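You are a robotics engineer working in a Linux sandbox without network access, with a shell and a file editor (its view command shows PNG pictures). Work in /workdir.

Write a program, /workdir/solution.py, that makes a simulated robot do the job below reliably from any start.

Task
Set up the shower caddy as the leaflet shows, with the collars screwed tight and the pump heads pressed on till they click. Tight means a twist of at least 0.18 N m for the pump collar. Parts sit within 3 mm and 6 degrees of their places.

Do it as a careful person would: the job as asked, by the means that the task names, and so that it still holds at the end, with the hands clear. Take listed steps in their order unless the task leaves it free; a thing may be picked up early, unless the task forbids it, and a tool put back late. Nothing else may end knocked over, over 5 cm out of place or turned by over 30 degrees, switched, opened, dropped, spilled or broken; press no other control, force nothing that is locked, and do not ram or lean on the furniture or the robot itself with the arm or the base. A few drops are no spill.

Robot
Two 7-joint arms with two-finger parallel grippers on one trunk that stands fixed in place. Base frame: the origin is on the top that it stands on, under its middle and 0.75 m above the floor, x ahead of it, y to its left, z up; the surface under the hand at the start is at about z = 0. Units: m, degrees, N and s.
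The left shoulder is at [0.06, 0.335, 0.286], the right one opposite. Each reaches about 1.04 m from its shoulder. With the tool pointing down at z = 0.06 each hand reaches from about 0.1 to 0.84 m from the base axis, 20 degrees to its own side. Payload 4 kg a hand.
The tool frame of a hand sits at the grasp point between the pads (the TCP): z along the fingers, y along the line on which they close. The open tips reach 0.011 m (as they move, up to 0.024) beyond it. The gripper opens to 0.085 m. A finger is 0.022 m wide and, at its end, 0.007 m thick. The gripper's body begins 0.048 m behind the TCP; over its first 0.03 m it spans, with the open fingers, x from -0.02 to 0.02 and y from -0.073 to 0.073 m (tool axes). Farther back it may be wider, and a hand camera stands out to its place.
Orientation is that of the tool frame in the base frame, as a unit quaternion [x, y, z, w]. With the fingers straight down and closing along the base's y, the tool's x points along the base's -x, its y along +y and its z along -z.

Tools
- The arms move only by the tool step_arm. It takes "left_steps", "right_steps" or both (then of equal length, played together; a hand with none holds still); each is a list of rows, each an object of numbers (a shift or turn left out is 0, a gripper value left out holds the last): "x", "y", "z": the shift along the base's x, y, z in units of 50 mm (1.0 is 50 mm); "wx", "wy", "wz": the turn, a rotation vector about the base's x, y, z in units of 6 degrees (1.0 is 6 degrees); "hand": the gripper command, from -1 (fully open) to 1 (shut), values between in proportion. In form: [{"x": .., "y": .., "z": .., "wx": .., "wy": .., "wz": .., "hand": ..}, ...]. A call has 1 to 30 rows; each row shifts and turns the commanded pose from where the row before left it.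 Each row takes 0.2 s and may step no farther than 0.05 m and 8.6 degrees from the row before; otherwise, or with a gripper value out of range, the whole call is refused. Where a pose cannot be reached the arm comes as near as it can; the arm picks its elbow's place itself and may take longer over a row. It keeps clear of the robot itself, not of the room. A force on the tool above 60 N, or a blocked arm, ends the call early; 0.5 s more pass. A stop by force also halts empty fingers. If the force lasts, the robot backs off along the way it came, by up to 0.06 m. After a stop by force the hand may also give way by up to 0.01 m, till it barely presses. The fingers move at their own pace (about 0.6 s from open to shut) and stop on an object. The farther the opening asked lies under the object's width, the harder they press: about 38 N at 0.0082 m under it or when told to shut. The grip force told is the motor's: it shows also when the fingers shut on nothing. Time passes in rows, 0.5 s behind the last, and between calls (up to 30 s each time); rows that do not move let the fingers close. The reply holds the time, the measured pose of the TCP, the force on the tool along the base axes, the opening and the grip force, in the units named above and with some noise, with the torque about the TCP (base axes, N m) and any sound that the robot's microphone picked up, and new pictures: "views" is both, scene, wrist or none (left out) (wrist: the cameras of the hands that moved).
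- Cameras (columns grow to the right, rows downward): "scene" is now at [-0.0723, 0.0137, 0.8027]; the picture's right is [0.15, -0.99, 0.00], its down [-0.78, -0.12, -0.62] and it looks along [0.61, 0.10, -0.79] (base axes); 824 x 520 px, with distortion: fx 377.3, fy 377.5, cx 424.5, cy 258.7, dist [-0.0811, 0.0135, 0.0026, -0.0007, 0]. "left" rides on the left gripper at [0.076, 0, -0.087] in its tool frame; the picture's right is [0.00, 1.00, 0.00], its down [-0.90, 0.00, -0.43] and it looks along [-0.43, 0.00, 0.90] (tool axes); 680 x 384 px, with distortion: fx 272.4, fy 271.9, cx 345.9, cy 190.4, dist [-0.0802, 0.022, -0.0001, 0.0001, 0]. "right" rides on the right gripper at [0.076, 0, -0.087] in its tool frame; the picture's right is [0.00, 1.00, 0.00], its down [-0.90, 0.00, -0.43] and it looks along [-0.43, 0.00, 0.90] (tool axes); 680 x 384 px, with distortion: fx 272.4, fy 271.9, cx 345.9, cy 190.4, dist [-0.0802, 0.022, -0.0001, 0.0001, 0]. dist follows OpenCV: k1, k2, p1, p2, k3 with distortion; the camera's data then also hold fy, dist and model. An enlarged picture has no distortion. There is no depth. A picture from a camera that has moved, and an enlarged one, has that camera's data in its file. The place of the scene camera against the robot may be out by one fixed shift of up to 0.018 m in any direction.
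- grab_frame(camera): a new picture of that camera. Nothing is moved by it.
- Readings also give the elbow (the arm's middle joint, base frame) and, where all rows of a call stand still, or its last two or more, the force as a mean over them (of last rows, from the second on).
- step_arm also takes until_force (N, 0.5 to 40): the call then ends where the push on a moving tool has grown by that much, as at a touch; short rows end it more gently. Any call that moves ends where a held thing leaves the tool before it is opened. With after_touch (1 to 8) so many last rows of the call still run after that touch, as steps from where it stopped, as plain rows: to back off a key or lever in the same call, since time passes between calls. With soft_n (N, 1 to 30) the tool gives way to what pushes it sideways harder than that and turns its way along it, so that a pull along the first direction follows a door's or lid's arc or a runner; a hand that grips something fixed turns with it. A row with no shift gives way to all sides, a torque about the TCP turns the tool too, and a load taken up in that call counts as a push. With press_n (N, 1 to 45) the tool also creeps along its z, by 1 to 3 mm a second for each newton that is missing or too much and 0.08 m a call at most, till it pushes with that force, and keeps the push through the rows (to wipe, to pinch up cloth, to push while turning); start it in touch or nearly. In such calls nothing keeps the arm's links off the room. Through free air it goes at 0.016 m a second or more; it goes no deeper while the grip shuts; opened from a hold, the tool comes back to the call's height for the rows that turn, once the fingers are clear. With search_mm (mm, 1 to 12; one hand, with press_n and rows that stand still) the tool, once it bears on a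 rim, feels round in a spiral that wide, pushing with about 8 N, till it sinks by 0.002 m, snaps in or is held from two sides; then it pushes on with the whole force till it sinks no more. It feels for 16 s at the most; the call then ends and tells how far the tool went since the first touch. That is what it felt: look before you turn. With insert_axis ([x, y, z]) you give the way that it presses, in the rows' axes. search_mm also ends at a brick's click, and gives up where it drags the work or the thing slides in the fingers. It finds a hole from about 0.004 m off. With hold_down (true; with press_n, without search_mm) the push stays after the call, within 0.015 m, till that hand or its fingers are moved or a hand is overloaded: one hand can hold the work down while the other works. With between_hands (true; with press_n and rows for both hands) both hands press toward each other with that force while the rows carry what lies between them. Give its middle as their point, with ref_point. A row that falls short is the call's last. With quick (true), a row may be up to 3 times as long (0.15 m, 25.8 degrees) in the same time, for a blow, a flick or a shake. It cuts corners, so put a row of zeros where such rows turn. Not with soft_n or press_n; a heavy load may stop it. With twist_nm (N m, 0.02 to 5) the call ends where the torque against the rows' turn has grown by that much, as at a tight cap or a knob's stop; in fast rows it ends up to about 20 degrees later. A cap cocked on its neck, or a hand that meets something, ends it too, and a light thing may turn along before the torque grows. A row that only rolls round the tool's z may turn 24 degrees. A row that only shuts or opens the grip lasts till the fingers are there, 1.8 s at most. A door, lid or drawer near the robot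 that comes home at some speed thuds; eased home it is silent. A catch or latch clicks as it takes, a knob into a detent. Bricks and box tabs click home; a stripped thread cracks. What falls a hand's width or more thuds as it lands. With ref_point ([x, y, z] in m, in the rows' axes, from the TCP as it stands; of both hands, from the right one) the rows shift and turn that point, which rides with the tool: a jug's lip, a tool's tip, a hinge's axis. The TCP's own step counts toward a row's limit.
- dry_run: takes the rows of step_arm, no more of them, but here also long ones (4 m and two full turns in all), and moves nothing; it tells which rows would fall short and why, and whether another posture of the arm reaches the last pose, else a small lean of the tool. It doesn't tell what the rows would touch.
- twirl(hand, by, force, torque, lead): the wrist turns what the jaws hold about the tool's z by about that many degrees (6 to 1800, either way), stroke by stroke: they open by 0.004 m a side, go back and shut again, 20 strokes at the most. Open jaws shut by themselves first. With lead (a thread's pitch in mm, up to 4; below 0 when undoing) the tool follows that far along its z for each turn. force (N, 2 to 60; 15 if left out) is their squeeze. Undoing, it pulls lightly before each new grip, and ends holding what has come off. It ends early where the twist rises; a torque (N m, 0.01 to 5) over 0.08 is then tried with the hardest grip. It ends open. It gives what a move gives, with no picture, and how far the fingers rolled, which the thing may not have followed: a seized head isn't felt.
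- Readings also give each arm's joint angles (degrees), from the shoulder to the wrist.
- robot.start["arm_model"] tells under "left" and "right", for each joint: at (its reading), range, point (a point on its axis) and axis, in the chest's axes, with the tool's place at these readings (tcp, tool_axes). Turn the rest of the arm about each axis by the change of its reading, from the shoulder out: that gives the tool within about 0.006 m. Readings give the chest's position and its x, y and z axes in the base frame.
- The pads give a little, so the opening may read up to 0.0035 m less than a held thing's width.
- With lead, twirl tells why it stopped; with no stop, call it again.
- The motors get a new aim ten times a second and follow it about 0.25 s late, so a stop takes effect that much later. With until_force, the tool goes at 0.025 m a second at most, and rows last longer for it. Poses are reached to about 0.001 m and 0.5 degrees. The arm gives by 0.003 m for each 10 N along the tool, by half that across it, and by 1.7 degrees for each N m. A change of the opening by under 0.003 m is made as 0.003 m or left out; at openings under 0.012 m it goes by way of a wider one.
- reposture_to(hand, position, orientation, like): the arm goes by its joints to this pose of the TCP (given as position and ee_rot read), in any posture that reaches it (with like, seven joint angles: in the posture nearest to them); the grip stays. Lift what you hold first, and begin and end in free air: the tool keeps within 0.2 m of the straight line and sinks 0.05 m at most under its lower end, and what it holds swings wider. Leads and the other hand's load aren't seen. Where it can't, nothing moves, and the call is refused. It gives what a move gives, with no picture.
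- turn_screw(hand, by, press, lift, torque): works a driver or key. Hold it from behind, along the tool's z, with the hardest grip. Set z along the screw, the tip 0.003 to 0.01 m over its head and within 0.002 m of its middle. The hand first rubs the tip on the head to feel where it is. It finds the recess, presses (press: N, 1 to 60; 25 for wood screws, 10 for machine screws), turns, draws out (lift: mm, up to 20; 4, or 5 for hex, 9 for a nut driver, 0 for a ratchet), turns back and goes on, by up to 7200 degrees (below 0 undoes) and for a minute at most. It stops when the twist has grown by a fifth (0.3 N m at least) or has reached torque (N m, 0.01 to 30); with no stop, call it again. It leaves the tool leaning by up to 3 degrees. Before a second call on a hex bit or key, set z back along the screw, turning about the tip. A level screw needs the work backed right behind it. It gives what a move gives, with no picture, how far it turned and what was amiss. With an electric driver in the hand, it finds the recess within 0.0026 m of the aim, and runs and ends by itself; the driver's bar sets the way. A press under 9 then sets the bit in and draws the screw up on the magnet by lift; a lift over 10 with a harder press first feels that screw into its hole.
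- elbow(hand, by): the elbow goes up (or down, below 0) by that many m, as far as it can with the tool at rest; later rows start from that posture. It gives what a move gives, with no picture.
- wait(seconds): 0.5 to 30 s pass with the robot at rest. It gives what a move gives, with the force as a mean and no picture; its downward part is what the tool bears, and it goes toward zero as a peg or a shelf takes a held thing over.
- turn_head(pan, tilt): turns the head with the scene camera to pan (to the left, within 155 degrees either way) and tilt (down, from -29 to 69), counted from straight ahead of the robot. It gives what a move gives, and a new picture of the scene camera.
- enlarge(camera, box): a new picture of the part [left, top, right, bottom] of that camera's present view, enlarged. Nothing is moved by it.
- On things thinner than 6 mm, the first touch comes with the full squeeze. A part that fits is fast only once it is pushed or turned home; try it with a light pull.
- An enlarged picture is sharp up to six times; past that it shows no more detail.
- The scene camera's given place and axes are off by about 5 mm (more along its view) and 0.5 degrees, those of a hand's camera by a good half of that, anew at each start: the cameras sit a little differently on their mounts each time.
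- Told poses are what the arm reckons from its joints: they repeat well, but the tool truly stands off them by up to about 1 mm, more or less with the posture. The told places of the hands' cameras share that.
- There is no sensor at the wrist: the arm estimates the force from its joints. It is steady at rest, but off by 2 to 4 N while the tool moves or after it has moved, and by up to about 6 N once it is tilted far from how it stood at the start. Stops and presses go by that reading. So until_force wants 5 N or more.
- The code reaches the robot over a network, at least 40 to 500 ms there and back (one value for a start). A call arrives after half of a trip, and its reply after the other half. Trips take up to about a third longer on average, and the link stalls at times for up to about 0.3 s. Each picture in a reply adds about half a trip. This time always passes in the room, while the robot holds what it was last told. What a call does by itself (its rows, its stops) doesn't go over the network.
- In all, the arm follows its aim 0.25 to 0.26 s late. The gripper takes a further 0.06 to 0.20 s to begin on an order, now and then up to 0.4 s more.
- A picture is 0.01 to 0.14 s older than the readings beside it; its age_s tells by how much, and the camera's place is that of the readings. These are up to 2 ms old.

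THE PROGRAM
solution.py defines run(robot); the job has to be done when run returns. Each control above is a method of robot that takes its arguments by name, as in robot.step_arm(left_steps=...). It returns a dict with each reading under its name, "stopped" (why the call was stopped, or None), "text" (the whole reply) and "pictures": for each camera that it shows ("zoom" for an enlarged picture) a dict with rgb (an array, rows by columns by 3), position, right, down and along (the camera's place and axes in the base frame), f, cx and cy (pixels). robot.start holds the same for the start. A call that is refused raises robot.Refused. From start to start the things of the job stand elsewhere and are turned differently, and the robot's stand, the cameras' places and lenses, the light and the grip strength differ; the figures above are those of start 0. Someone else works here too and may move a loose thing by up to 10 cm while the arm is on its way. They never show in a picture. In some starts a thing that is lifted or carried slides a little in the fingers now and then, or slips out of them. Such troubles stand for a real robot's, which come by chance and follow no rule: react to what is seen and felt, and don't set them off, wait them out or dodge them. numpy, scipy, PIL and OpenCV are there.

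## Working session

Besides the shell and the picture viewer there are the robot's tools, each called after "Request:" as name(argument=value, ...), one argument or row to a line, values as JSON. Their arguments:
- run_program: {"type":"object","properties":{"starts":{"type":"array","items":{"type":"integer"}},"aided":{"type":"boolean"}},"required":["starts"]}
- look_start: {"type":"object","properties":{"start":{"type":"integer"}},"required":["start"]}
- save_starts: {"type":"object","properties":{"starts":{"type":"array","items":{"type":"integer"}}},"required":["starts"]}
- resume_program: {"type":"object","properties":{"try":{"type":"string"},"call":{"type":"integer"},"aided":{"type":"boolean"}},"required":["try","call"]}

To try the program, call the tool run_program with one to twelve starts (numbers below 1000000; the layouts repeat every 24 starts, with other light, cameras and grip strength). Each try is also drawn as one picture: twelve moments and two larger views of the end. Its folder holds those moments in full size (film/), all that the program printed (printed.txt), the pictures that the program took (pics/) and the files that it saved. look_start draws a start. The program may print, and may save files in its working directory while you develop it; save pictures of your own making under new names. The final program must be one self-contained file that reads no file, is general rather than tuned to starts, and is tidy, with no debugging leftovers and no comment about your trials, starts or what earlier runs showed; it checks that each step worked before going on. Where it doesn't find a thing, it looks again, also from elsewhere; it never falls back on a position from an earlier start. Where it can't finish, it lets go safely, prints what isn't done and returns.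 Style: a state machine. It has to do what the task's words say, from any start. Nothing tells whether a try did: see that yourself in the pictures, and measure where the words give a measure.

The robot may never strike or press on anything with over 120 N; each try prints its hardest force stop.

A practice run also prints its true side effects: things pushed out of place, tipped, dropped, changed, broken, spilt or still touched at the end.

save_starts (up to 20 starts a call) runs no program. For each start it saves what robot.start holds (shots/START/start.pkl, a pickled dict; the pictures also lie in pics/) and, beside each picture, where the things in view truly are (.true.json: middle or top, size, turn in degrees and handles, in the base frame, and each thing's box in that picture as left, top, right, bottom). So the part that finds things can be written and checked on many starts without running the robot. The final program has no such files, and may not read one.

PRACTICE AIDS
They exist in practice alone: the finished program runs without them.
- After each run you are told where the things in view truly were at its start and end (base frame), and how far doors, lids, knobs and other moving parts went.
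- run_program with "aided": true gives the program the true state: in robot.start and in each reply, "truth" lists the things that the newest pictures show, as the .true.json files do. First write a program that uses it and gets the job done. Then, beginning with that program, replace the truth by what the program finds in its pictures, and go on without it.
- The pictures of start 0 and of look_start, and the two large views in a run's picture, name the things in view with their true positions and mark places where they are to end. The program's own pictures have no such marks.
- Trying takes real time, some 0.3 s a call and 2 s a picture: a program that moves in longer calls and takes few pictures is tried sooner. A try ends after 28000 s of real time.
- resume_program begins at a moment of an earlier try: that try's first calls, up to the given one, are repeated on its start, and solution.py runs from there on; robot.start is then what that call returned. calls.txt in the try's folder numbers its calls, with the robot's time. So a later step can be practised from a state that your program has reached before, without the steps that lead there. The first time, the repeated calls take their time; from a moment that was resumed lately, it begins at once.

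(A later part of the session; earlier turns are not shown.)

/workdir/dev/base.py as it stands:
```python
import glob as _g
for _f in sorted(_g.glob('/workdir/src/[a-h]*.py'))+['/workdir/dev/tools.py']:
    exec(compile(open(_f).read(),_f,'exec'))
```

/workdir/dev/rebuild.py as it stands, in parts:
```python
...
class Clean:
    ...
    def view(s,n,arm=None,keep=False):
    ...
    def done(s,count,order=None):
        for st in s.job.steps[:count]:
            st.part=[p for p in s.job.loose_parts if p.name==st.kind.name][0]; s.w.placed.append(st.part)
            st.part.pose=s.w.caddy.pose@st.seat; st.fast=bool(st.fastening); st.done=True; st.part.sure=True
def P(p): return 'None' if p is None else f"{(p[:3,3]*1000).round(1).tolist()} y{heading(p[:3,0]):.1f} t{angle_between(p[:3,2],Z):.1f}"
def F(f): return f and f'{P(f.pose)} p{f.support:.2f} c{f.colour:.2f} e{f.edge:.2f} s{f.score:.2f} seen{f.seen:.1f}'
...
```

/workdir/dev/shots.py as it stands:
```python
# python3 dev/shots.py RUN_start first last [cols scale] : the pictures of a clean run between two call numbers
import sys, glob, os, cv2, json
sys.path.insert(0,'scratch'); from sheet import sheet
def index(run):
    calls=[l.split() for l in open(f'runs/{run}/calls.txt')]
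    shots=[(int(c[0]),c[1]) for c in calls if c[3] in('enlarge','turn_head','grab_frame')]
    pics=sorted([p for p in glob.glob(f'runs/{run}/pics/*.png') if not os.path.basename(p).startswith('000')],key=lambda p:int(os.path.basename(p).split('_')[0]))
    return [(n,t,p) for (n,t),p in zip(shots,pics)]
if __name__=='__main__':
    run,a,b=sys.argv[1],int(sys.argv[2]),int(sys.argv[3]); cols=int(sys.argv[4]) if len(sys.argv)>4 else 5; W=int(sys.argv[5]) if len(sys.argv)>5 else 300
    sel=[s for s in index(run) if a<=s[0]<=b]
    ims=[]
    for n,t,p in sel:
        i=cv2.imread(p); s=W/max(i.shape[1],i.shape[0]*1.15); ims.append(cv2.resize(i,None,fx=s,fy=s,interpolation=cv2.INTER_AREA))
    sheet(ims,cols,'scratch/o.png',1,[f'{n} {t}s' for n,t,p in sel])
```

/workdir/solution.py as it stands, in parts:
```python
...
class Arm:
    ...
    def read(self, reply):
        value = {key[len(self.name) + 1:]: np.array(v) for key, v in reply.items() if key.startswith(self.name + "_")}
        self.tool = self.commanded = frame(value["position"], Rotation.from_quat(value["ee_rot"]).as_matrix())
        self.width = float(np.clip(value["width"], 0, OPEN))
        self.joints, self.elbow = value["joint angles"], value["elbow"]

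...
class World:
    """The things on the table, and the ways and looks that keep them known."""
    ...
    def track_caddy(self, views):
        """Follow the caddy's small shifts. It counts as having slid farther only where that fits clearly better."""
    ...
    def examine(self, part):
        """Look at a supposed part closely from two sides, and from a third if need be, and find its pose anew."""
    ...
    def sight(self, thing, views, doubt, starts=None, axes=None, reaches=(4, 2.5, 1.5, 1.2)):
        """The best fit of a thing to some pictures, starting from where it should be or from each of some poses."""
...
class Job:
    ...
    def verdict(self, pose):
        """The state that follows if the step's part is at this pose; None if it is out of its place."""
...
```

View /workdir/scratch/o.png

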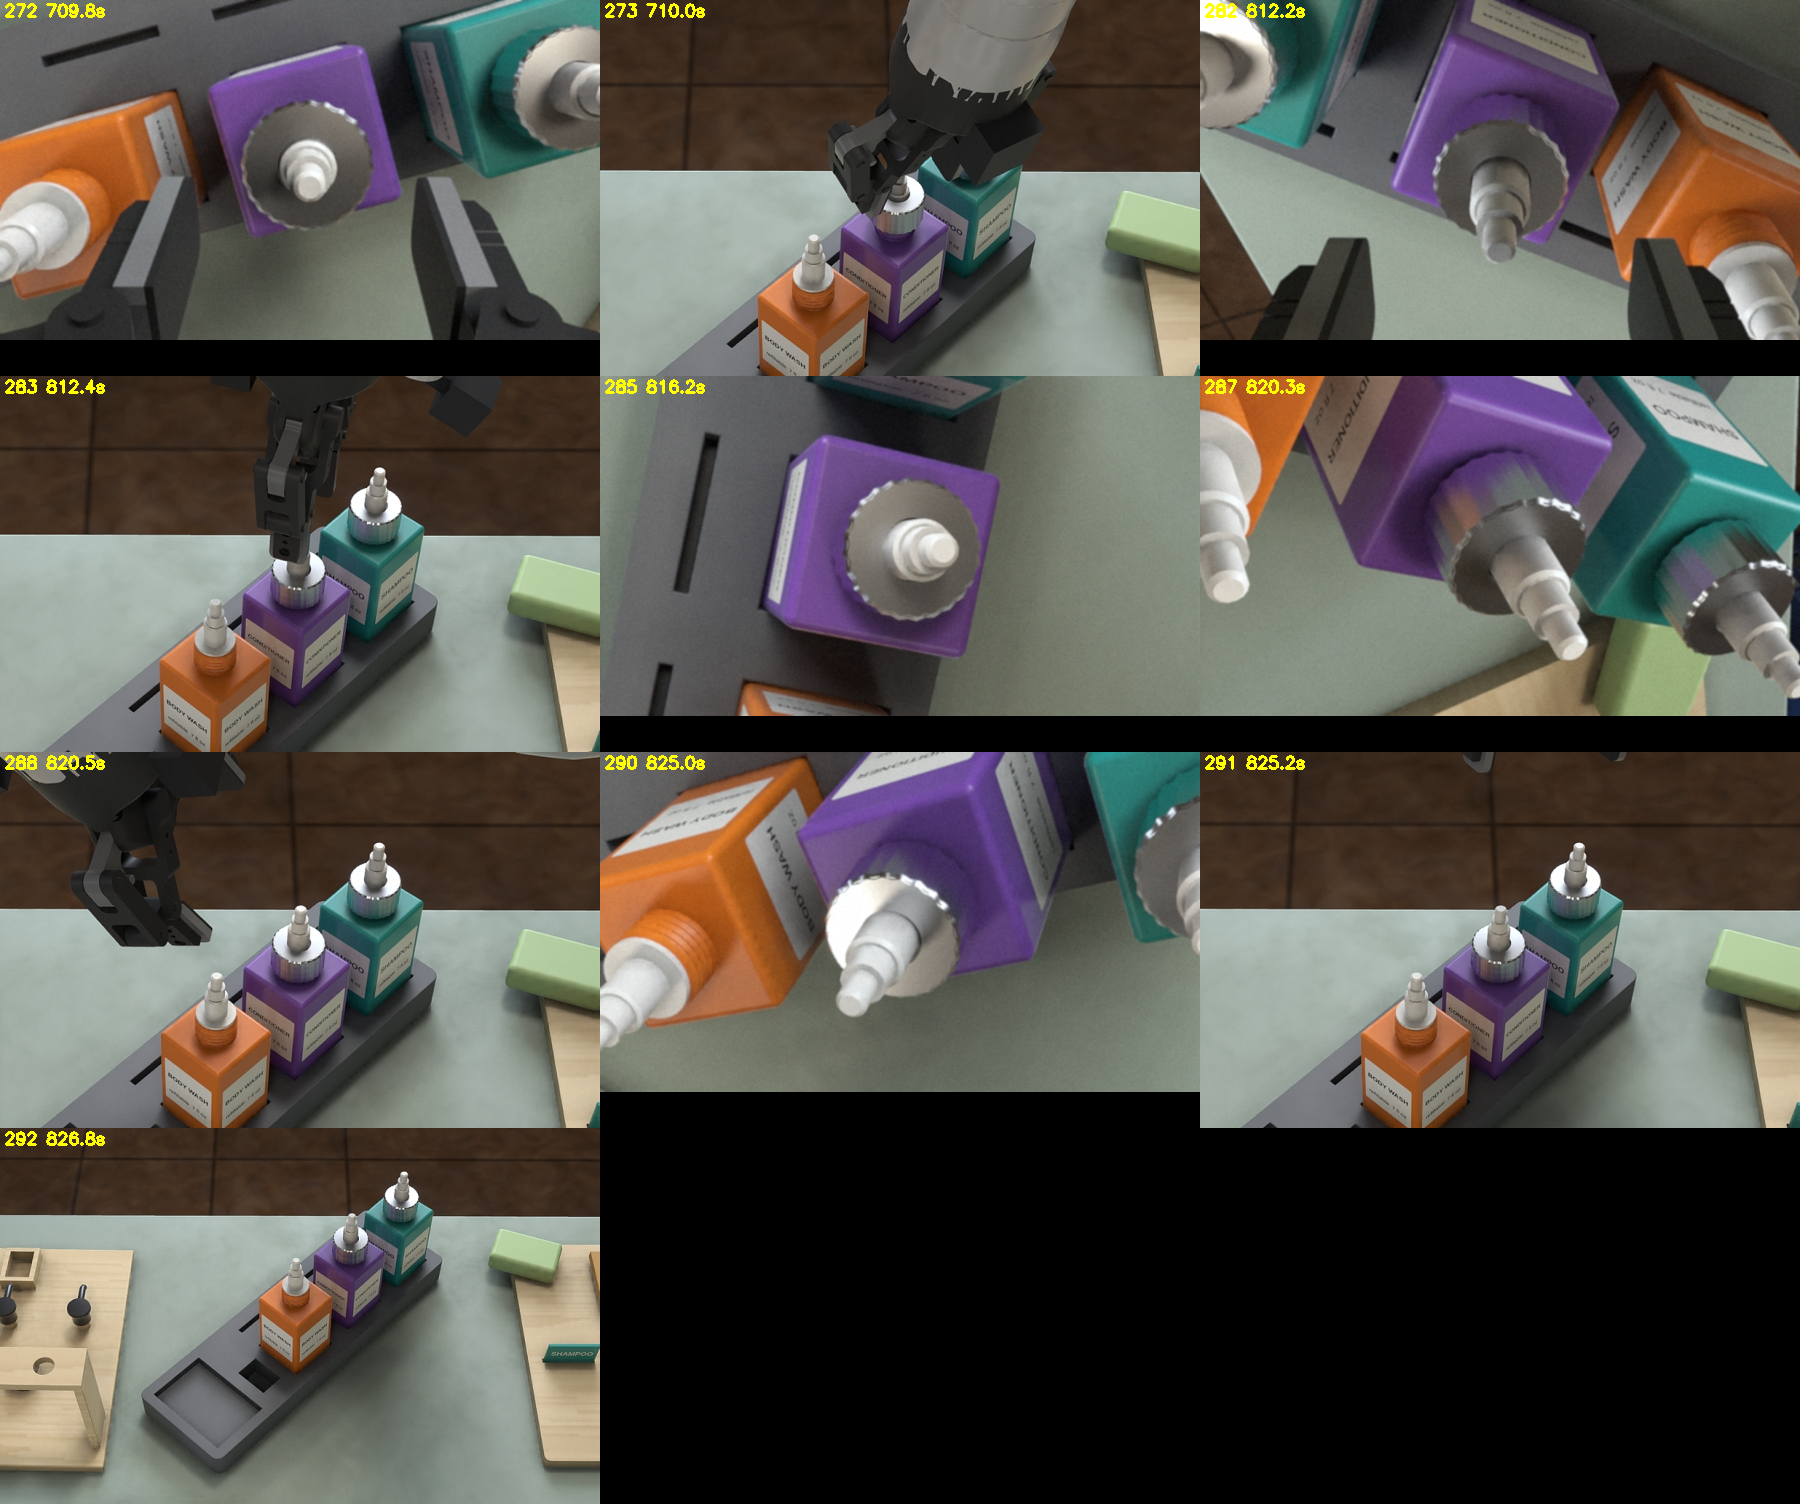

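```bash
cd /workdir && cat dev/rebuild.py; grep -n "def examine" -A32 solution.py; grep -n "def sight(" -A28 solution.py; grep -n "class Finding" -A28 solution.py; grep -n "def sits" -A12 solution.py
```

```text
# rebuild the world of a clean (unlogged) run from its pictures
import os; os.environ['OMP_NUM_THREADS']='1'
exec(open('/workdir/dev/base.py').read())
import json, pickle, sys, glob, time
sys.path.insert(0,'/workdir/dev'); from shots import index
class FR:
    Refused=KeyError
    def __init__(s,start): s.start=start
def pic(path):
    d=json.load(open(path[:-4]+'.json')); d['rgb']=cv2.imread(path)[...,::-1].copy(); return d
class Clean:
    def __init__(s,run):
        s.run=run; s.idx=index(run); layout=int(run.split('start')[1])%24
        start=pickle.load(open(f'/workdir/shots/{layout}/start.pkl','rb'))
        s.start=start; s.job=job=Job(FR(start)); s.w=job.world; s.rig=job.rig
        for a in s.rig.arms: s.put(a,a.home)
        f=f'/workdir/scratch/state_{run}.pkl'
        if not os.path.exists(f): s.survey(); pickle.dump(([(t.pose,t.sure) for t in s.w.fixtures+s.w.parts],[(c.mount,c.table) for c in s.cams],s.w.table.sides),open(f,'wb'))
        things,cams,sides=pickle.load(open(f,'rb')); w=s.w
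        for t,(p,u) in zip(w.fixtures+w.parts,things): t.pose,t.sure=p,u
        for c,(m,t) in zip(s.cams,cams): c.mount[:]=m; c.table=t
        w.tray.shape=tray_shape(); w.unknown=Solids(); w.table=Table.__new__(Table); w.table.sides=sides; job.surveyed=True
        w.first_view=s.view(5); w.first_view.robot+=solids_of(w.parts)
    @property
    def cams(s): return [s.rig.scene]+[a.camera for a in s.rig.arms]
    def put(s,a,tool): a.tool=tool; a.elbow=a.kinematics.elbows(tool); a.joints=a.kinematics.solve(tool)[0]
    def view(s,n,arm=None,keep=False):
        p=pic([x for x in s.idx if x[0]==n][0][2]); pos=np.array(p['position'])
        if not keep:
            for a in s.rig.arms: s.put(a,a.home)
        if pos[2]>0.7 and pos[0]<0.1: v=View(p,s.rig.scene,s.rig.solids); v.n=n; v.arm=None; return v
        told=View(p,Camera()).told
        if arm is None:
            if s.job.surveyed:
                arm=max(s.rig.arms,key=lambda a:sum(np.prod(edge_support(t.shape,t.pose,[View(p,a.camera)],solids_of(s.w.others(t)))) for t in s.w.others()))
            else: arm=min(s.rig.arms,key=lambda a:posture_cost(a.kinematics,(told@inverse(a.told_mount))[None])[0])
        s.put(arm,told@inverse(arm.told_mount)); v=View(p,arm.camera,s.rig.solids); v.n=n; v.arm=arm; return v
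    def survey(s):
        ns=[x[0] for x in s.idx]; scene=[i for i,x in enumerate(s.idx) if i>6 and json.load(open(x[2][:-4]+'.json'))['position'][2]>0.7]
        ns=ns[:scene[0]-1]; head,extra,tail=ns[:14],ns[14:-10],ns[-10:]; q=head+tail; w=s.w
        s.rig.overview=lambda:s.view(q.pop(0)); s.rig.glance=lambda p:s.view(q.pop(0)); s.rig.shoot=lambda a,p:s.view(q.pop(0),a)
        def look(m,r,d,sl,arms=None,**k):
            if arms: w.views.append(s.view(q.pop(0),arms[0]))
            elif extra: w.views.append(s.view(extra.pop(0)))
        w.look=look; w.survey_fixtures(); w.survey_parts()
    def done(s,count,order=None):
        for st in s.job.steps[:count]:
            st.part=[p for p in s.job.loose_parts if p.name==st.kind.name][0]; s.w.placed.append(st.part)
            st.part.pose=s.w.caddy.pose@st.seat; st.fast=bool(st.fastening); st.done=True; st.part.sure=True
def P(p): return 'None' if p is None else f"{(p[:3,3]*1000).round(1).tolist()} y{heading(p[:3,0]):.1f} t{angle_between(p[:3,2],Z):.1f}"
def F(f): return f and f'{P(f.pose)} p{f.support:.2f} c{f.colour:.2f} e{f.edge:.2f} s{f.score:.2f} seen{f.seen:.1f}'
if __name__=='__main__' and len(sys.argv)>1 and sys.argv[0].endswith('rebuild.py'):
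    c=Clean(sys.argv[1])
    for t in c.w.fixtures[:4]+[p for p in c.w.parts if p.name in('head','orange bottle')]: print(t.name,P(t.pose),t.sure)
2230:    def examine(self, part):
2231-        """Look at a supposed part closely from two sides, and from a third if need be, and find its pose anew."""
2232-        middle, radius, poses = part.middle, part.shape.radius, [part.pose]
2233-        self.look(middle, 1.3 * radius + 0.015, 0.22 + radius, (3, 12, 22, 33), ignore=[part])
2234-        for slants in ((22, 33, 45), (22, 33, 45, 55)):
2235-            self.look(middle, 1.3 * radius + 0.015, 0.22 + radius, slants, ignore=[part])
2236-            self.views.append(self.rig.glance(dome(middle, 1.3 * radius)))
2237-            search = Search(part, self.views, Surroundings(part.shape, self.others(part)), middle, max(0.25 * radius, 0.008))
2238-            poses += [search.best(poses[-1:]).pose] + [search.best(heed=heed).pose for heed in (1, 0.4, 0.1)]
2239-            finding = max(map(search.polished, poses), key=lambda finding: finding.merit)
2240-            if not finding.plausible or finding.support > SURE + 0.13:
2241-                break
2242-            poses = [finding.pose]
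2243-        self.note(part, finding)
2244-
2245-    def unseen(self, hints):
2246-        """Points of the table that no picture shows, with how likely a lost part is to lie at each."""
2247-        grid = np.array(list(itertools.product(spaced(0.05, 1.0, 0.02), spaced(-0.8, 0.8, 0.02), [0.02, 0.045])))
2248-        solids = solids_of(self.others()) + self.rig.body
2249-        grid = grid[(self.table.inset(grid) > 0) & (solids.distances(grid).min(0) > 0.005)]
2250-        worth = np.max([np.exp(-norm((grid - hint)[:, :2]) / 0.12) for hint in hints], 0)
2251-        for view in self.views:
2252-            pixels, depths = view.project(grid)
2253-            shown = view.contains(pixels, 10) & (view.focal[0] / depths > 600)
2254-            shown[shown] = ~(solids + view.robot).hide(view.eye, grid[shown])
2255-            worth[shown] *= 0.1
2256-        return grid, worth
2257-
2258-    def explore(self, hints):
2259-        """Look at the likeliest stretch of the table that has not been seen."""
2260-        grid, worth = self.unseen(hints)
2261-        near = norm(grid[:, None] - grid[np.argsort(-worth)[:150]]) < 0.11
2262-        best = near[:, (worth @ near).argmax()]
2298:    def sight(self, thing, views, doubt, starts=None, axes=None, reaches=(4, 2.5, 1.5, 1.2)):
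2299-        """The best fit of a thing to some pictures, starting from where it should be or from each of some poses."""
2300-        shape, around = thing.shape, Surroundings(thing.shape, self.others(thing))
2301-        trials = [(thing.pose, reaches[-2:])] + [(start, reaches) for start in ([thing.pose] if starts is None else starts)]
2302-        poses = [refine(shape, start, views, around.solids, doubt, steps, axes) for start, steps in trials]
2303-        (support, seen), pose = max(((edge_support(shape, pose, views, around.solids), pose) for pose in poses),
2304-                                    key=lambda pair: pair[0])
2305-        finding = Search(thing, views, around, apply(pose, shape.middle), 0.002).judge(pose)
2306-        return replace(finding, support=support, seen=seen)
2307-
2308-    def misalignment(self, upper, lower):
2309-        """How much farther than supposed one thing stands beside another, and the doubt that is left.
2310-
2311-        Each picture that shows both tells this across its line of sight, however its camera sits.
2312-        """
2313-        stiffness, force = np.eye(2) / (1.2 * MM) ** 2, np.zeros(2)
2314-        for view in self.views:
2315-            across = unit(np.cross(upper.middle - view.eye, Z))
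2316-            axes, shifts = np.c_[across, np.cross(Z, across), Z], []
2317-            for thing in (upper, lower):
2318-                starts = shifted(thing.pose, np.outer((-2, 0, 2), MM * across))
2319-                finding = self.sight(thing, [view], (2, 0.01, 2, 0.01, 0.01, 0.01), starts, axes, (2.5, 1.5, 1.2, 1.2))
2320-                if finding.support > 0.38:
2321-                    shifts.append((finding.pose - thing.pose)[:3, 3] @ across)
2322-            if len(shifts) == 2:
2323-                stiffness += np.outer(across[:2], across[:2]) / (0.4 * MM) ** 2
2324-                force += across[:2] * (shifts[1] - shifts[0]) / (0.4 * MM) ** 2
2325-        return np.r_[np.linalg.solve(stiffness, force), 0], np.linalg.eigvalsh(stiffness)[0] ** -0.5
2326-
1010:class Finding:
1011-    pose: np.ndarray
1012-    score: float
1013-    colour: float  # from -1 to 1: how well the colour fits where the thing shows
1014-    edge: float  # from 0 to 1: how well its edges show
1015-    seen: float  # in how many whole views it shows
1016-    support: float = 0.0  # from 0 to 1: how well the edges fit at full resolution
1017-
1018-    @property
1019-    def merit(self):
1020-        return max(self.score, 0.2) * self.support * (1 if self.colour > -0.2 else 0.1)
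1021-
1022-    @property
1023-    def plausible(self):
1024-        """Whether it is worth a closer look."""
1025-        return self.support > (0.2 if self.colour > 0 else SURE + 0.1) and self.colour > -0.2
1026-
1027-    @property
1028-    def fits(self):
1029-        """Whether it bears out a thing that was expected there."""
1030-        return self.support > (0.33 if self.colour > 0.1 else SURE) and self.colour > -0.33
1031-
1032-
1033-def best_views(views, around, middle, radius, count=4):
1034-    """The few views that show a place largest and least hidden, from different sides."""
1035-    probes = middle + 0.5 * radius * np.vstack([np.eye(3), -np.eye(3)[:2]])
1036-    worth = np.zeros(len(views))
1037-    for i, view in enumerate(views):
1038-        shown = view.contains(view.project(probes)[0])
1552:    def sits(self, pose, seat):
1553-        """Whether a part at this pose is in that seat, with room left for the error of the measurement."""
1554-        axes = [2] if len(self.symmetries) > 4 else [0, 2]
1555-        angles = angle_between((seat @ self.symmetries)[:, :3, axes].swapaxes(1, 2), pose[:3, axes].T)
1556-        shift = apply(pose, self.shape.middle) - apply(seat, self.shape.middle)
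1557-        return norm(shift[:2]) < self.play and abs(shift[2]) < 2.6 * MM and angles.max(1).min() < 4.5
1558-
1559-
1560-def corners(inset, cost, across=5.5):
1561-    return [(-across, inset, cost), (across, inset, cost)]
1562-
1563-
1564-def make_kinds():
```

```bash
cd /workdir && cat runs/053_start159/printed.txt; wc -l runs/053_start159/calls.txt; ls runs/053_start159/film; for r in runs/052_* runs/053_*; do echo -n "$r: "; awk '{if ($4=="twirl") printf "%d(%.0f) ", $1, $2-p; p=$2}' $r/calls.txt; echo; done
```

```text
collar: there is no way to carry it
grid: there is no way to it from where the arms stood
grid: the right arm was stopped: stopped in row 2 (right hand): the force on the tool passed its limit at 60 N (the readings are from after the stop); the commanded pose is now the measured one
soap: it is off the middle
the caddy is set up
558 runs/053_start159/calls.txt
00_0s.png
01_51s.png
02_118s.png
03_220s.png
04_331s.png
05_516s.png
06_838s.png
07_1046s.png
08_1175s.png
09_1313s.png
10_1521s.png
11_1711s.png
runs/052_start148: 213(50) 216(41) 243(50) 246(41) 273(50) 276(50) 
runs/052_start149: 192(60) 195(40) 222(50) 225(50) 252(62) 255(40) 
runs/052_start150: 189(51) 192(50) 218(61) 221(41) 248(51) 251(41) 
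runs/052_start151: 215(50) 218(41) 255(50) 258(41) 285(50) 288(41) 
runs/052_start152: 202(51) 205(50) 232(50) 235(50) 265(50) 268(41) 
runs/052_start153: 322(61) 325(41) 352(60) 355(41) 403(50) 406(41) 
runs/052_start154: 206(60) 209(40) 236(50) 239(50) 266(50) 269(41) 
runs/053_start155: 242(51) 245(50) 276(50) 279(41) 314(51) 317(50) 
runs/053_start156: 219(50) 222(41) 250(50) 253(41) 280(50) 283(41) 
runs/053_start157: 189(52) 192(41) 220(50) 223(40) 252(50) 255(50) 
runs/053_start158: 190(50) 193(50) 219(50) 222(50) 248(51) 251(41) 
runs/053_start159: 201(61) 204(41) 230(50) 233(50) 269(51) 272(50) 
runs/053_start160: 192(50) 195(41) 262(60) 265(40) 292(50) 295(50) 
runs/053_start161: 207(60) 210(41) 239(60) 242(41) 269(50) 272(50) 
```

```bash
cd /workdir
cat > dev/t17.py <<'EOF'
exec(open('/workdir/dev/rebuild.py').read().split("if __name__")[0])
c=Clean('053_start155'); job,w=c.job,c.w
c.done(7)
st=job.steps[7]; job.step=st
part=st.part=[p for p in job.loose_parts if p.name=='collar'][0]; w.placed.append(part); st.fast=True
part.pose=job.resting_pose
w.track_caddy([c.view(292)])
part.pose=job.resting_pose
print('seat',P(job.seat))
v=[c.view(282)]; v.append(c.view(283,keep=True))
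f=w.sight(part,v,(1.5,1.5,1.5,3,3,3),[part.pose]); print('quick',F(f),f.fits,job.verdict(f.pose))
for seed in range(4):
    q=[285,287,288,290,291]
    w.views=list(v)
    w.look=lambda *a,**k: w.views.append(c.view(q.pop(0)))
    c.rig.glance=lambda p: c.view(q.pop(0),keep=True)
    note=World.note
    def n2(part,f): print(' noted',F(f)); note(w,part,f)
    w.note=n2
    part.pose=job.resting_pose
    w.examine(part); print(seed,part.sure,P(part.pose),job.verdict(part.pose) if part.sure else None,q)
    part.pose=job.resting_pose
    f=w.sight(part,w.views[2:],(1.5,1.5,1.5,3,3,3),[part.pose]); print(' all',F(f),f.fits,job.verdict(f.pose))
EOF
python3 dev/t17.py; grep -n "def note" -A14 solution.py
```

```text
seat [538.9, -71.7, 105.5] y137.0 t0.0
quick [540.9, -71.9, 102.8] y137.1 t1.5 p0.69 c-0.10 e0.14 s0.25 seen1.9 True State.TIGHTEN
 noted [539.2, -73.3, 105.7] y151.1 t3.0 p0.51 c-0.10 e0.17 s0.37 seen3.3
0 False None None [290, 291]
 all [539.3, -73.2, 105.9] y137.1 t1.3 p0.54 c-0.10 e0.17 s0.30 seen3.6 True State.CHOOSE
 noted [539.2, -73.3, 105.6] y-12.7 t2.9 p0.52 c-0.10 e0.17 s0.37 seen3.3
1 False None None [290, 291]
 all [539.3, -73.2, 105.9] y137.1 t1.3 p0.54 c-0.10 e0.17 s0.30 seen3.6 True State.CHOOSE
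 noted [539.3, -73.3, 105.7] y-59.2 t2.6 p0.51 c-0.10 e0.17 s0.36 seen3.3
2 False None None [290, 291]
 all [539.3, -73.2, 105.9] y137.1 t1.3 p0.54 c-0.10 e0.17 s0.30 seen3.6 True State.CHOOSE
 noted [539.2, -73.3, 105.7] y144.6 t3.0 p0.51 c-0.10 e0.17 s0.36 seen3.3
3 False None None [290, 291]
 all [539.3, -73.2, 105.9] y137.1 t1.3 p0.54 c-0.10 e0.17 s0.30 seen3.6 True State.CHOOSE
2224:    def note(self, part, finding):
2225-        plausible = finding is not None and finding.plausible
2226-        part.pose = finding.pose if plausible else None
2227-        part.sure = plausible and (finding.support * min(finding.seen / 0.85, 1)
2228-                                   > (SURE if finding.score > part.shape.chance_score else 0.6))
2229-
2230-    def examine(self, part):
2231-        """Look at a supposed part closely from two sides, and from a third if need be, and find its pose anew."""
2232-        middle, radius, poses = part.middle, part.shape.radius, [part.pose]
2233-        self.look(middle, 1.3 * radius + 0.015, 0.22 + radius, (3, 12, 22, 33), ignore=[part])
2234-        for slants in ((22, 33, 45), (22, 33, 45, 55)):
2235-            self.look(middle, 1.3 * radius + 0.015, 0.22 + radius, slants, ignore=[part])
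2236-            self.views.append(self.rig.glance(dome(middle, 1.3 * radius)))
2237-            search = Search(part, self.views, Surroundings(part.shape, self.others(part)), middle, max(0.25 * radius, 0.008))
2238-            poses += [search.best(poses[-1:]).pose] + [search.best(heed=heed).pose for heed in (1, 0.4, 0.1)]
```

```bash
cd /workdir && sed -n 440,510p runs/053_start159/calls.txt | awk '{printf "%s:%s:%s ", $1,$2,$4}'; echo; python3 dev/shots.py 053_start159 440 510 5 380
```

```text
440:1431.1:step_arm 441:1433.3:step_arm 442:1433.9:enlarge 443:1434.6:enlarge 444:1437.6:step_arm 445:1440.2:step_arm 446:1441.8:step_arm 447:1443.6:step_arm 448:1444.2:enlarge 449:1444.9:enlarge 450:1451.7:elbow 451:1454.0:step_arm 452:1458.4:step_arm 453:1481.0:step_arm 454:1482.5:turn_head 455:1483.4:enlarge 456:1484.1:enlarge 457:1488.5:step_arm 458:1493.9:step_arm 459:1495.3:step_arm 460:1499.5:step_arm 461:1500.0:enlarge 462:1500.8:enlarge 463:1501.7:enlarge 464:1507.7:step_arm 465:1508.4:enlarge 466:1512.1:step_arm 467:1512.6:enlarge 468:1513.3:enlarge 469:1519.1:step_arm 470:1520.6:turn_head 471:1521.5:enlarge 472:1522.3:enlarge 473:1526.3:step_arm 474:1528.7:step_arm 475:1531.0:step_arm 476:1532.7:step_arm 477:1537.5:step_arm 478:1539.0:step_arm 479:1539.4:enlarge 480:1540.2:enlarge 481:1544.5:step_arm 482:1546.5:step_arm 483:1548.5:step_arm 484:1550.1:step_arm 485:1550.6:enlarge 486:1551.4:enlarge 487:1554.1:step_arm 488:1557.3:step_arm 489:1559.2:step_arm 490:1560.9:turn_head 491:1561.6:enlarge 492:1562.4:enlarge 493:1566.6:step_arm 494:1568.9:step_arm 495:1571.1:step_arm 496:1573.0:step_arm 497:1576.2:step_arm 498:1577.8:step_arm 499:1578.3:enlarge 500:1579.1:enlarge 501:1582.0:step_arm 502:1583.8:step_arm 503:1585.5:step_arm 504:1587.3:step_arm 505:1589.2:step_arm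 506:1591.1:step_arm 507:1591.7:enlarge 508:1596.5:step_arm 509:1597.0:enlarge 510:1602.5:step_arm 
```

View /workdir/scratch/o.png

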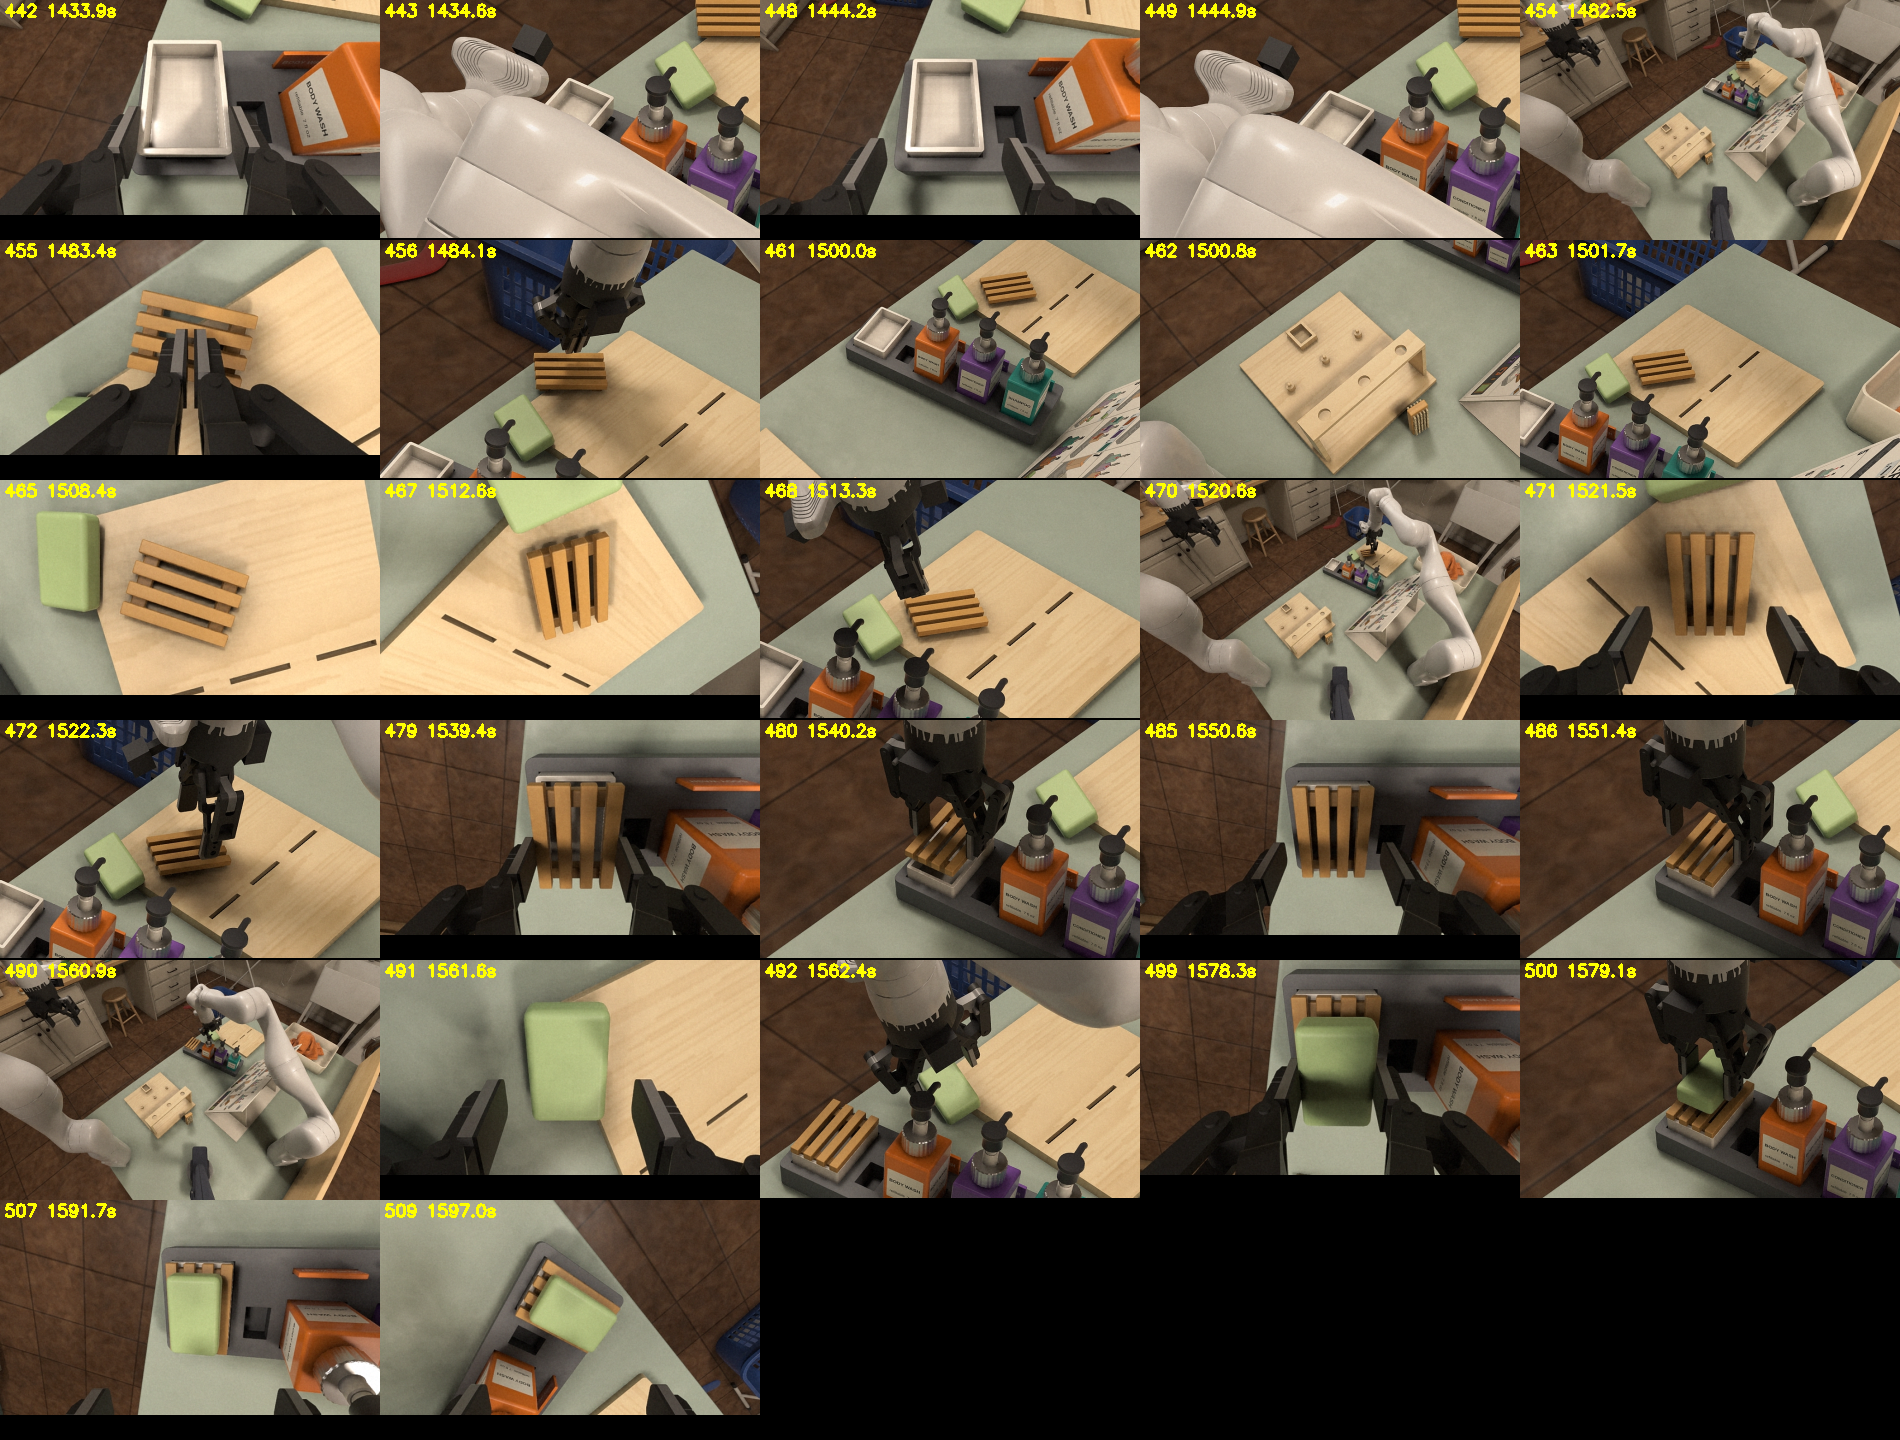

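```bash
cd /workdir && grep -n "^class Arm" solution.py && sed -n "$(grep -n '^class Arm' solution.py | cut -d: -f1),+175p" solution.py; grep -n "def as_rows" -A22 solution.py; grep -n "def paced" -A22 solution.py;  grep -n "def drags" -A48 solution.py
```

```text
1292:class Arm:
class Arm:
    """One arm with its gripper and hand camera, and its latest readings."""

    def __init__(self, name, robot):
        self.name, self.robot = name, robot
        self.load = None  # the thing in the fingers
        self.hold = None  # its pose in the tool frame
        self.held_width = 0.0  # the opening when it was taken
        self.heard = ""  # the sounds during its calls
        self.read(robot.start)
        self.kinematics = Kinematics(name, robot.start, self.tool)
        self.home = frame((0.40, 0.46 * self.kinematics.side, 0.41), DOWN)
        self.camera = Camera()
        self.lens = View(robot.start["pictures"][name], self.camera)
        self.told_mount = inverse(self.tool) @ self.lens.told

    def read(self, reply):
        value = {key[len(self.name) + 1:]: np.array(v) for key, v in reply.items() if key.startswith(self.name + "_")}
        self.tool = self.commanded = frame(value["position"], Rotation.from_quat(value["ee_rot"]).as_matrix())
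        self.width = float(np.clip(value["width"], 0, OPEN))
        self.joints, self.elbow = value["joint angles"], value["elbow"]

    @property
    def opening(self):
        return round(self.width, 3)

    @property
    def parked(self):
        return self.error(self.home) < 0.02

    @property
    def has_load(self):
        return self.width > max(self.held_width - 0.008, 0.5 * self.held_width)

    @property
    def pad(self):
        """The middle of the pads' ends, in the tool frame."""
        return at(z=tip_reach(self.opening) / MM - 8)

    def slid(self, slides):
        """The load's poses in the tool frame after some slides between the pads (mm, degrees)."""
        return nudged(self.pad, np.array(slides) * np.repeat([MM, np.radians(1)], 3)) @ inverse(self.pad) @ self.hold

    @property
    def load_points(self):
        """The load's points in the tool frame; if its pose is in doubt, all that it may reach by turning."""
        if not self.load:
            return np.zeros((0, 3))
        if self.load.sure:
            return apply(self.hold, self.load.shape.cloud)
        holds = self.slid([(0, 0, 0, 0, tilt, 0) for tilt in range(-180, 180, 15)])
        return apply(holds, thinned(self.load.shape.cloud, 120)).reshape(-1, 3)

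    def check_load(self):
        if not self.has_load:
            raise Mishap("it has slipped out of the fingers")

    @property
    def mount(self):
        return self.told_mount @ self.camera.mount

    def solids_at(self, tool, elbow=None):
        elbow = self.kinematics.elbows(tool) if elbow is None else elbow
        return (hand_shape(self.opening).solids.moved(tool) + rod(self.kinematics.shoulder, elbow, 0.06)
                + rod(elbow, self.kinematics.wrist(tool), 0.055))

    @property
    def solids(self):
        return self.solids_at(self.tool, self.elbow)

    def call(self, control, **arguments):
        reply = getattr(self.robot, control)(**arguments)
        self.read(reply)
        self.heard += " ".join(line for line in reply["text"].splitlines() if line.startswith("heard"))
        if self.load:
            self.load.pose = self.tool @ self.hold
        return reply

    def step(self, rows, **options):
        """Play rows, in as many calls as it takes, till one is stopped."""
        for first in range(0, len(rows), 30):
            reply = self.call("step_arm", **{self.name + "_steps": rows[first:first + 30]}, **options)
            if reply["stopped"]:
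                break
        return reply

    def go(self, poses, opening=None, settle=0, **options):
        """Go through some poses; gives why it was stopped. A reading shows the commanded pose only roughly."""
        goal, rows = [self.commanded, *poses][-1], as_rows(self.commanded, poses) + [{} for _ in range(settle)]
        if opening is not None:
            rows[0]["hand"] = hand_command(opening)
        stopped = self.step(rows, **options)["stopped"]
        if not stopped and self.error(goal) < 3 * MM:
            self.commanded = nudged(goal, difference(self.tool, goal) / 3)
        return stopped

    def follow(self, poses, opening=None):
        """Move through free air; anything that stops the move is a mishap."""
        stopped = self.go(poses, opening, settle=1)
        if stopped:
            raise Mishap(f"the {self.name} arm was stopped: {stopped}")

    def straight(self, goal, stride=0.03, **options):
        self.follow(paced(self.tool, goal, stride=stride), **options)

    def error(self, goal):
        """How far the tool is off a pose, counting a degree as two millimetres."""
        twist = difference(goal, self.tool)
        return norm(twist[:3]) + 2 * MM * np.degrees(norm(twist[3:]))

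    def feel(self, goal, axis, force=6):
        """Line up with a pose along an axis and go there slowly. True if something was met on the way."""
        length = max((goal - self.tool)[:3, 3] @ axis, MM)
        left = np.r_[np.arange(0, min(length, 0.03), 0.003), np.arange(0.03, length, 0.005)][::-1]
        poses = shifted(goal, -left[:, None] * axis)
        return bool(self.go([*paced(self.tool, poses[0], stride=0.01), *poses[1:]], until_force=force))

    def push_down(self, force, seconds, slant=0.13, **options):
        """Push with the aim slanted toward the shoulder, since the arm gives way outward as well as upward."""
        axis = unit(slant * unit((self.kinematics.shoulder - self.tool[:3, 3]) * (1, 1, 0)) - Z)
        self.step([{} for _ in range(round(seconds / 0.2))], press_n=force, insert_axis=axis.tolist(), **options)

    def ease(self, slant=0.18):
        """Take back a push; till then the arm aims deeper than it stands."""
        self.push_down(2, 1.8, slant)

    def grip(self, opening):
        self.step([{"hand": hand_command(opening)}, {}])

    def raise_elbow(self, slack):
        sunk = self.kinematics.elbows(self.tool)[2] - self.elbow[2]
        if sunk > slack:
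            self.call("elbow", hand=self.name, by=float(sunk))

    def reposture(self, goal):
        """Go by the joints, into the posture that the plans count on."""
        self.call("reposture_to", hand=self.name, position=goal[:3, 3].tolist(),
                  orientation=Rotation.from_matrix(goal[:3, :3]).as_quat().tolist(),
                  like=self.kinematics.solve(goal)[0].tolist())


class Rig:
    """Both arms and the head."""

    def __init__(self, robot):
        self.robot = robot
        self.arms = [Arm(name, robot) for name in ("left", "right")]
        self.scene, self.lens = Camera(slop=0.8 * MM, play=12 * MM), None
        self.feet = sum((rod(arm.kinematics.shoulder * (1, 1, 0), arm.kinematics.shoulder, 0.065) for arm in self.arms),
                        rod(np.zeros(3), 0.25 * Z, 0.065))
        self.body = self.feet + rod(np.zeros(3), 0.75 * Z, 0.065)

    def other(self, arm):
        return self.arms[arm is self.arms[0]]

    @property
    def solids(self):
        return (self.arms[0].solids + self.arms[1].solids + self.feet).grown(MM)

    def overview(self):
        self.lens = View(self.robot.turn_head(pan=0, tilt=56)["pictures"]["scene"], self.scene, self.solids)
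        return self.lens

    def enlarged(self, name, lens, points):
        picture = self.robot.enlarge(camera=name, box=lens.box_round(points))["pictures"]["zoom"]
        return View(picture, lens.camera, self.solids)

    def glance(self, points):
        """The scene camera's picture of some points."""
        return self.enlarged("scene", self.lens, points)

    def shoot(self, arm, points):
        """A hand camera's picture of some points."""
        arm.lens.told = arm.tool @ arm.told_mount
        return self.enlarged(arm.name, arm.lens, points)

580:def as_rows(start, poses):
581-    rows = []
582-    for pose in poses:
583-        twist = difference(pose, start)
584-        values = np.r_[twist[:3] / 0.05, np.degrees(twist[3:]) / 6]
585-        rows.append(dict(zip(("x", "y", "z", "wx", "wy", "wz"), values.tolist())))
586-        start = pose
587-    return rows
588-
589-
590-# ------------------------------------------------------------------- vision
591-
592-# Colours relative to the table's, as (brightness, red over green, blue over green) in logarithms:
593-# the share of the picture, the mean, and the lower triangle of the spread.
594-COLOURS = {
595-    "table": (4, -0.01, 0.00, 0.00, 0.160, -0.002, 0.015, 0.005, -0.001, 0.017),
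596-    "wood": (3, 0.04, 0.17, -0.14, 0.177, -0.008, 0.023, 0.013, -0.010, 0.024),
597-    "floor": (1, -1.15, 0.42, -0.12, 0.250, 0, 0.080, 0, 0, 0.060),
598-    "other": (1, -0.60, 0.10, -0.05, 0.600, 0, 0.400, 0, 0, 0.400),
599-    "grey": (1, -0.33, 0.05, 0.09, 0.141, 0.004, 0.015, 0.004, 0.001, 0.018),
600-    "white": (1, 0.11, 0.09, 0.01, 0.182, -0.020, 0.026, 0.029, -0.021, 0.027),
601-    "black": (1, -0.78, 0.13, -0.03, 0.254, 0.000, 0.043, -0.010, -0.074, 0.040),
602-    "jet": (0.7, -1.11, 0.055, 0.045, 0.300, 0.002, 0.025, 0.007, 0.020, 0.022),
570:def paced(start, end, extra_turns=0, stride=0.048):
571-    """The poses of the rows of one straight move that starts and ends gently."""
572-    _, (length, angle) = sweep(start, end, extra_turns, np.ones(1))
573-    need = max(length / stride, angle / 8.3)
574-    for count in itertools.count(1):
575-        speeds = np.minimum(1, 0.36 * np.minimum(np.arange(count) + 1, np.arange(count, 0, -1)))
576-        if speeds.sum() >= need:
577-            return sweep(start, end, extra_turns, np.cumsum(speeds) / speeds.sum())[0]
578-
579-
580-def as_rows(start, poses):
581-    rows = []
582-    for pose in poses:
583-        twist = difference(pose, start)
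584-        values = np.r_[twist[:3] / 0.05, np.degrees(twist[3:]) / 6]
585-        rows.append(dict(zip(("x", "y", "z", "wx", "wy", "wz"), values.tolist())))
586-        start = pose
587-    return rows
588-
589-
590-# ------------------------------------------------------------------- vision
591-
592-# Colours relative to the table's, as (brightness, red over green, blue over green) in logarithms:
1951:def drags(part, kind, spaces, table):
1952-    """Ways to slide a part that can't be taken to where it can, under the fingertips: arm, first and last pose."""
1953-    cloud, middle = apply(part.pose, part.shape.cloud), part.middle
1954-    top = np.r_[middle[:2], cloud[norm((cloud - middle)[:, :2]) < 0.016, 2].max()]
1955-    yaws, leans = np.array(list(itertools.product(range(0, 360, 4), (-55, -45, -35, -20, 0, 20, 35, 45, 55))), float).T
1956-    tools = backed(frame(top + 5 * MM * Z, turn(Z, yaws) @ DOWN @ turn(Y, leans)), tip_reach(SHUT) - 5 * MM)
1957-    tools = shifted(tools, 6 * MM * np.sign(leans)[:, None] * tools[:, :3, 0])  # the pads' lower corners bear
1958-    tools = {arm: tools[[space.room(tool[None], SHUT) > 1 for tool in tools]] for arm, space in spaces.items()}
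1959-    shifts = np.concatenate([length * yawed(16)[:, :3, 0] for length in (0.025, 0.045, 0.08)])
1960-    order = norm((middle + shifts)[:, :2] - (0.45, 0)) + 0.8 * norm(shifts) + RANDOM.uniform(0, 0.01, len(shifts))
1961-    cloud[:, 2] = np.maximum(cloud[:, 2], cloud[:, 2].min() + 5 * MM)
1962-    for enough, shift, (arm, space) in itertools.product((10, 1), shifts[np.argsort(order)], spaces.items()):
1963-        way = np.linspace(0, 1, 6)[:, None] * shift
1964-        gaps = space.gaps(frame(way), cloud)
1965-        if gaps.min() < min(gaps[0].min() - MM, 3 * MM) or table.inset(middle + shift) < part.shape.radius:
1966-            continue
1967-        cost = sum(posture_cost(space.kinematics, raised(shifted(tools[arm], end), by))
1968-                   for end in way[::5] for by in (0, 0.025))
1969-        fitting = [tool for tool in tools[arm][np.argsort(cost)[:min(np.isfinite(cost).sum(), 40)]]
1970-                   if space.room(shifted(tool, way[:0:-1]), SHUT) > 1]
1971-        takes = kind.takes(space, shifted(part.pose, shift))
1972-        if fitting and sum(bool(takes.best(index)) for index in np.argsort(takes.bounds.min(1))[:120]) >= enough:
1973-            for tool in fitting[:12]:
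1974-                if plan_route(space + part.solids, arm.tool, arm.joints, raised(tool, 0.025), SHUT):
1975-                    yield arm, tool, shifted(tool, shift)
1976-
1977-
1978-def viewpoints(arm, space, hiders, middle, probes, distance, slants, taken=(), variety=0.0):
1979-    """Tool poses for a look at some points, best first, with their costs. taken: camera poses of earlier looks."""
1980-    angles = np.array(list(itertools.product(range(0, 360, 20), slants, range(0, 360, 60))), float)
1981-    rotations = turn(Z, angles[:, 0]) @ turn(Y, 180 - angles[:, 1]) @ turn(Z, angles[:, 2])
1982-    cameras = frame(middle - distance * rotations[..., 2], rotations @ turn(X, -8))
1983-    tools = cameras @ inverse(arm.mount)
1984-    cost = posture_cost(arm.kinematics, tools) + norm(tools[:, :3, 3] - arm.tool[:3, 3])
1985-    cost += np.abs(arm.kinematics.solve(tools)[0][:, 6] - arm.joints[6]) / 200
1986-    cost += 30 * np.maximum(0.2 - np.minimum(tools[:, 0, 3], arm.kinematics.wrist(tools)[:, 0]), 0)
1987-    for pose in taken:
1988-        cost += 4 * np.exp(-(angle_between(middle - cameras[:, :3, 3], middle - pose[:3, 3]) / 25) ** 2)
1989-        cost += variety * np.exp(-(angle_between(cameras[:, :3, 0], pose[:3, 0]) / 70) ** 2)
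1990-    cost += np.repeat([8 * hiders.hide(eye, probes).mean() for eye in cameras[::6, :3, 3]], 6)
1991-    points, needs = hand_points(arm.opening, coarse=True)
1992-    for i in np.argsort(cost)[:np.isfinite(cost).sum()]:
1993-        if min((space.gaps(tools[i, None], points) - needs).min(), space.arm_gaps(tools[i, None])[0]) > 0.012:
1994-            yield cost[i], arm, tools[i]
1995-
1996-
1997-# -------------------------------------------------- what is known of the table
1998-
1999-CEILING = Solids(frame((0.5, 0, 0.135)), (0.9, 0.9, 0.135), [False])  # over all things, till the tall ones are known
```

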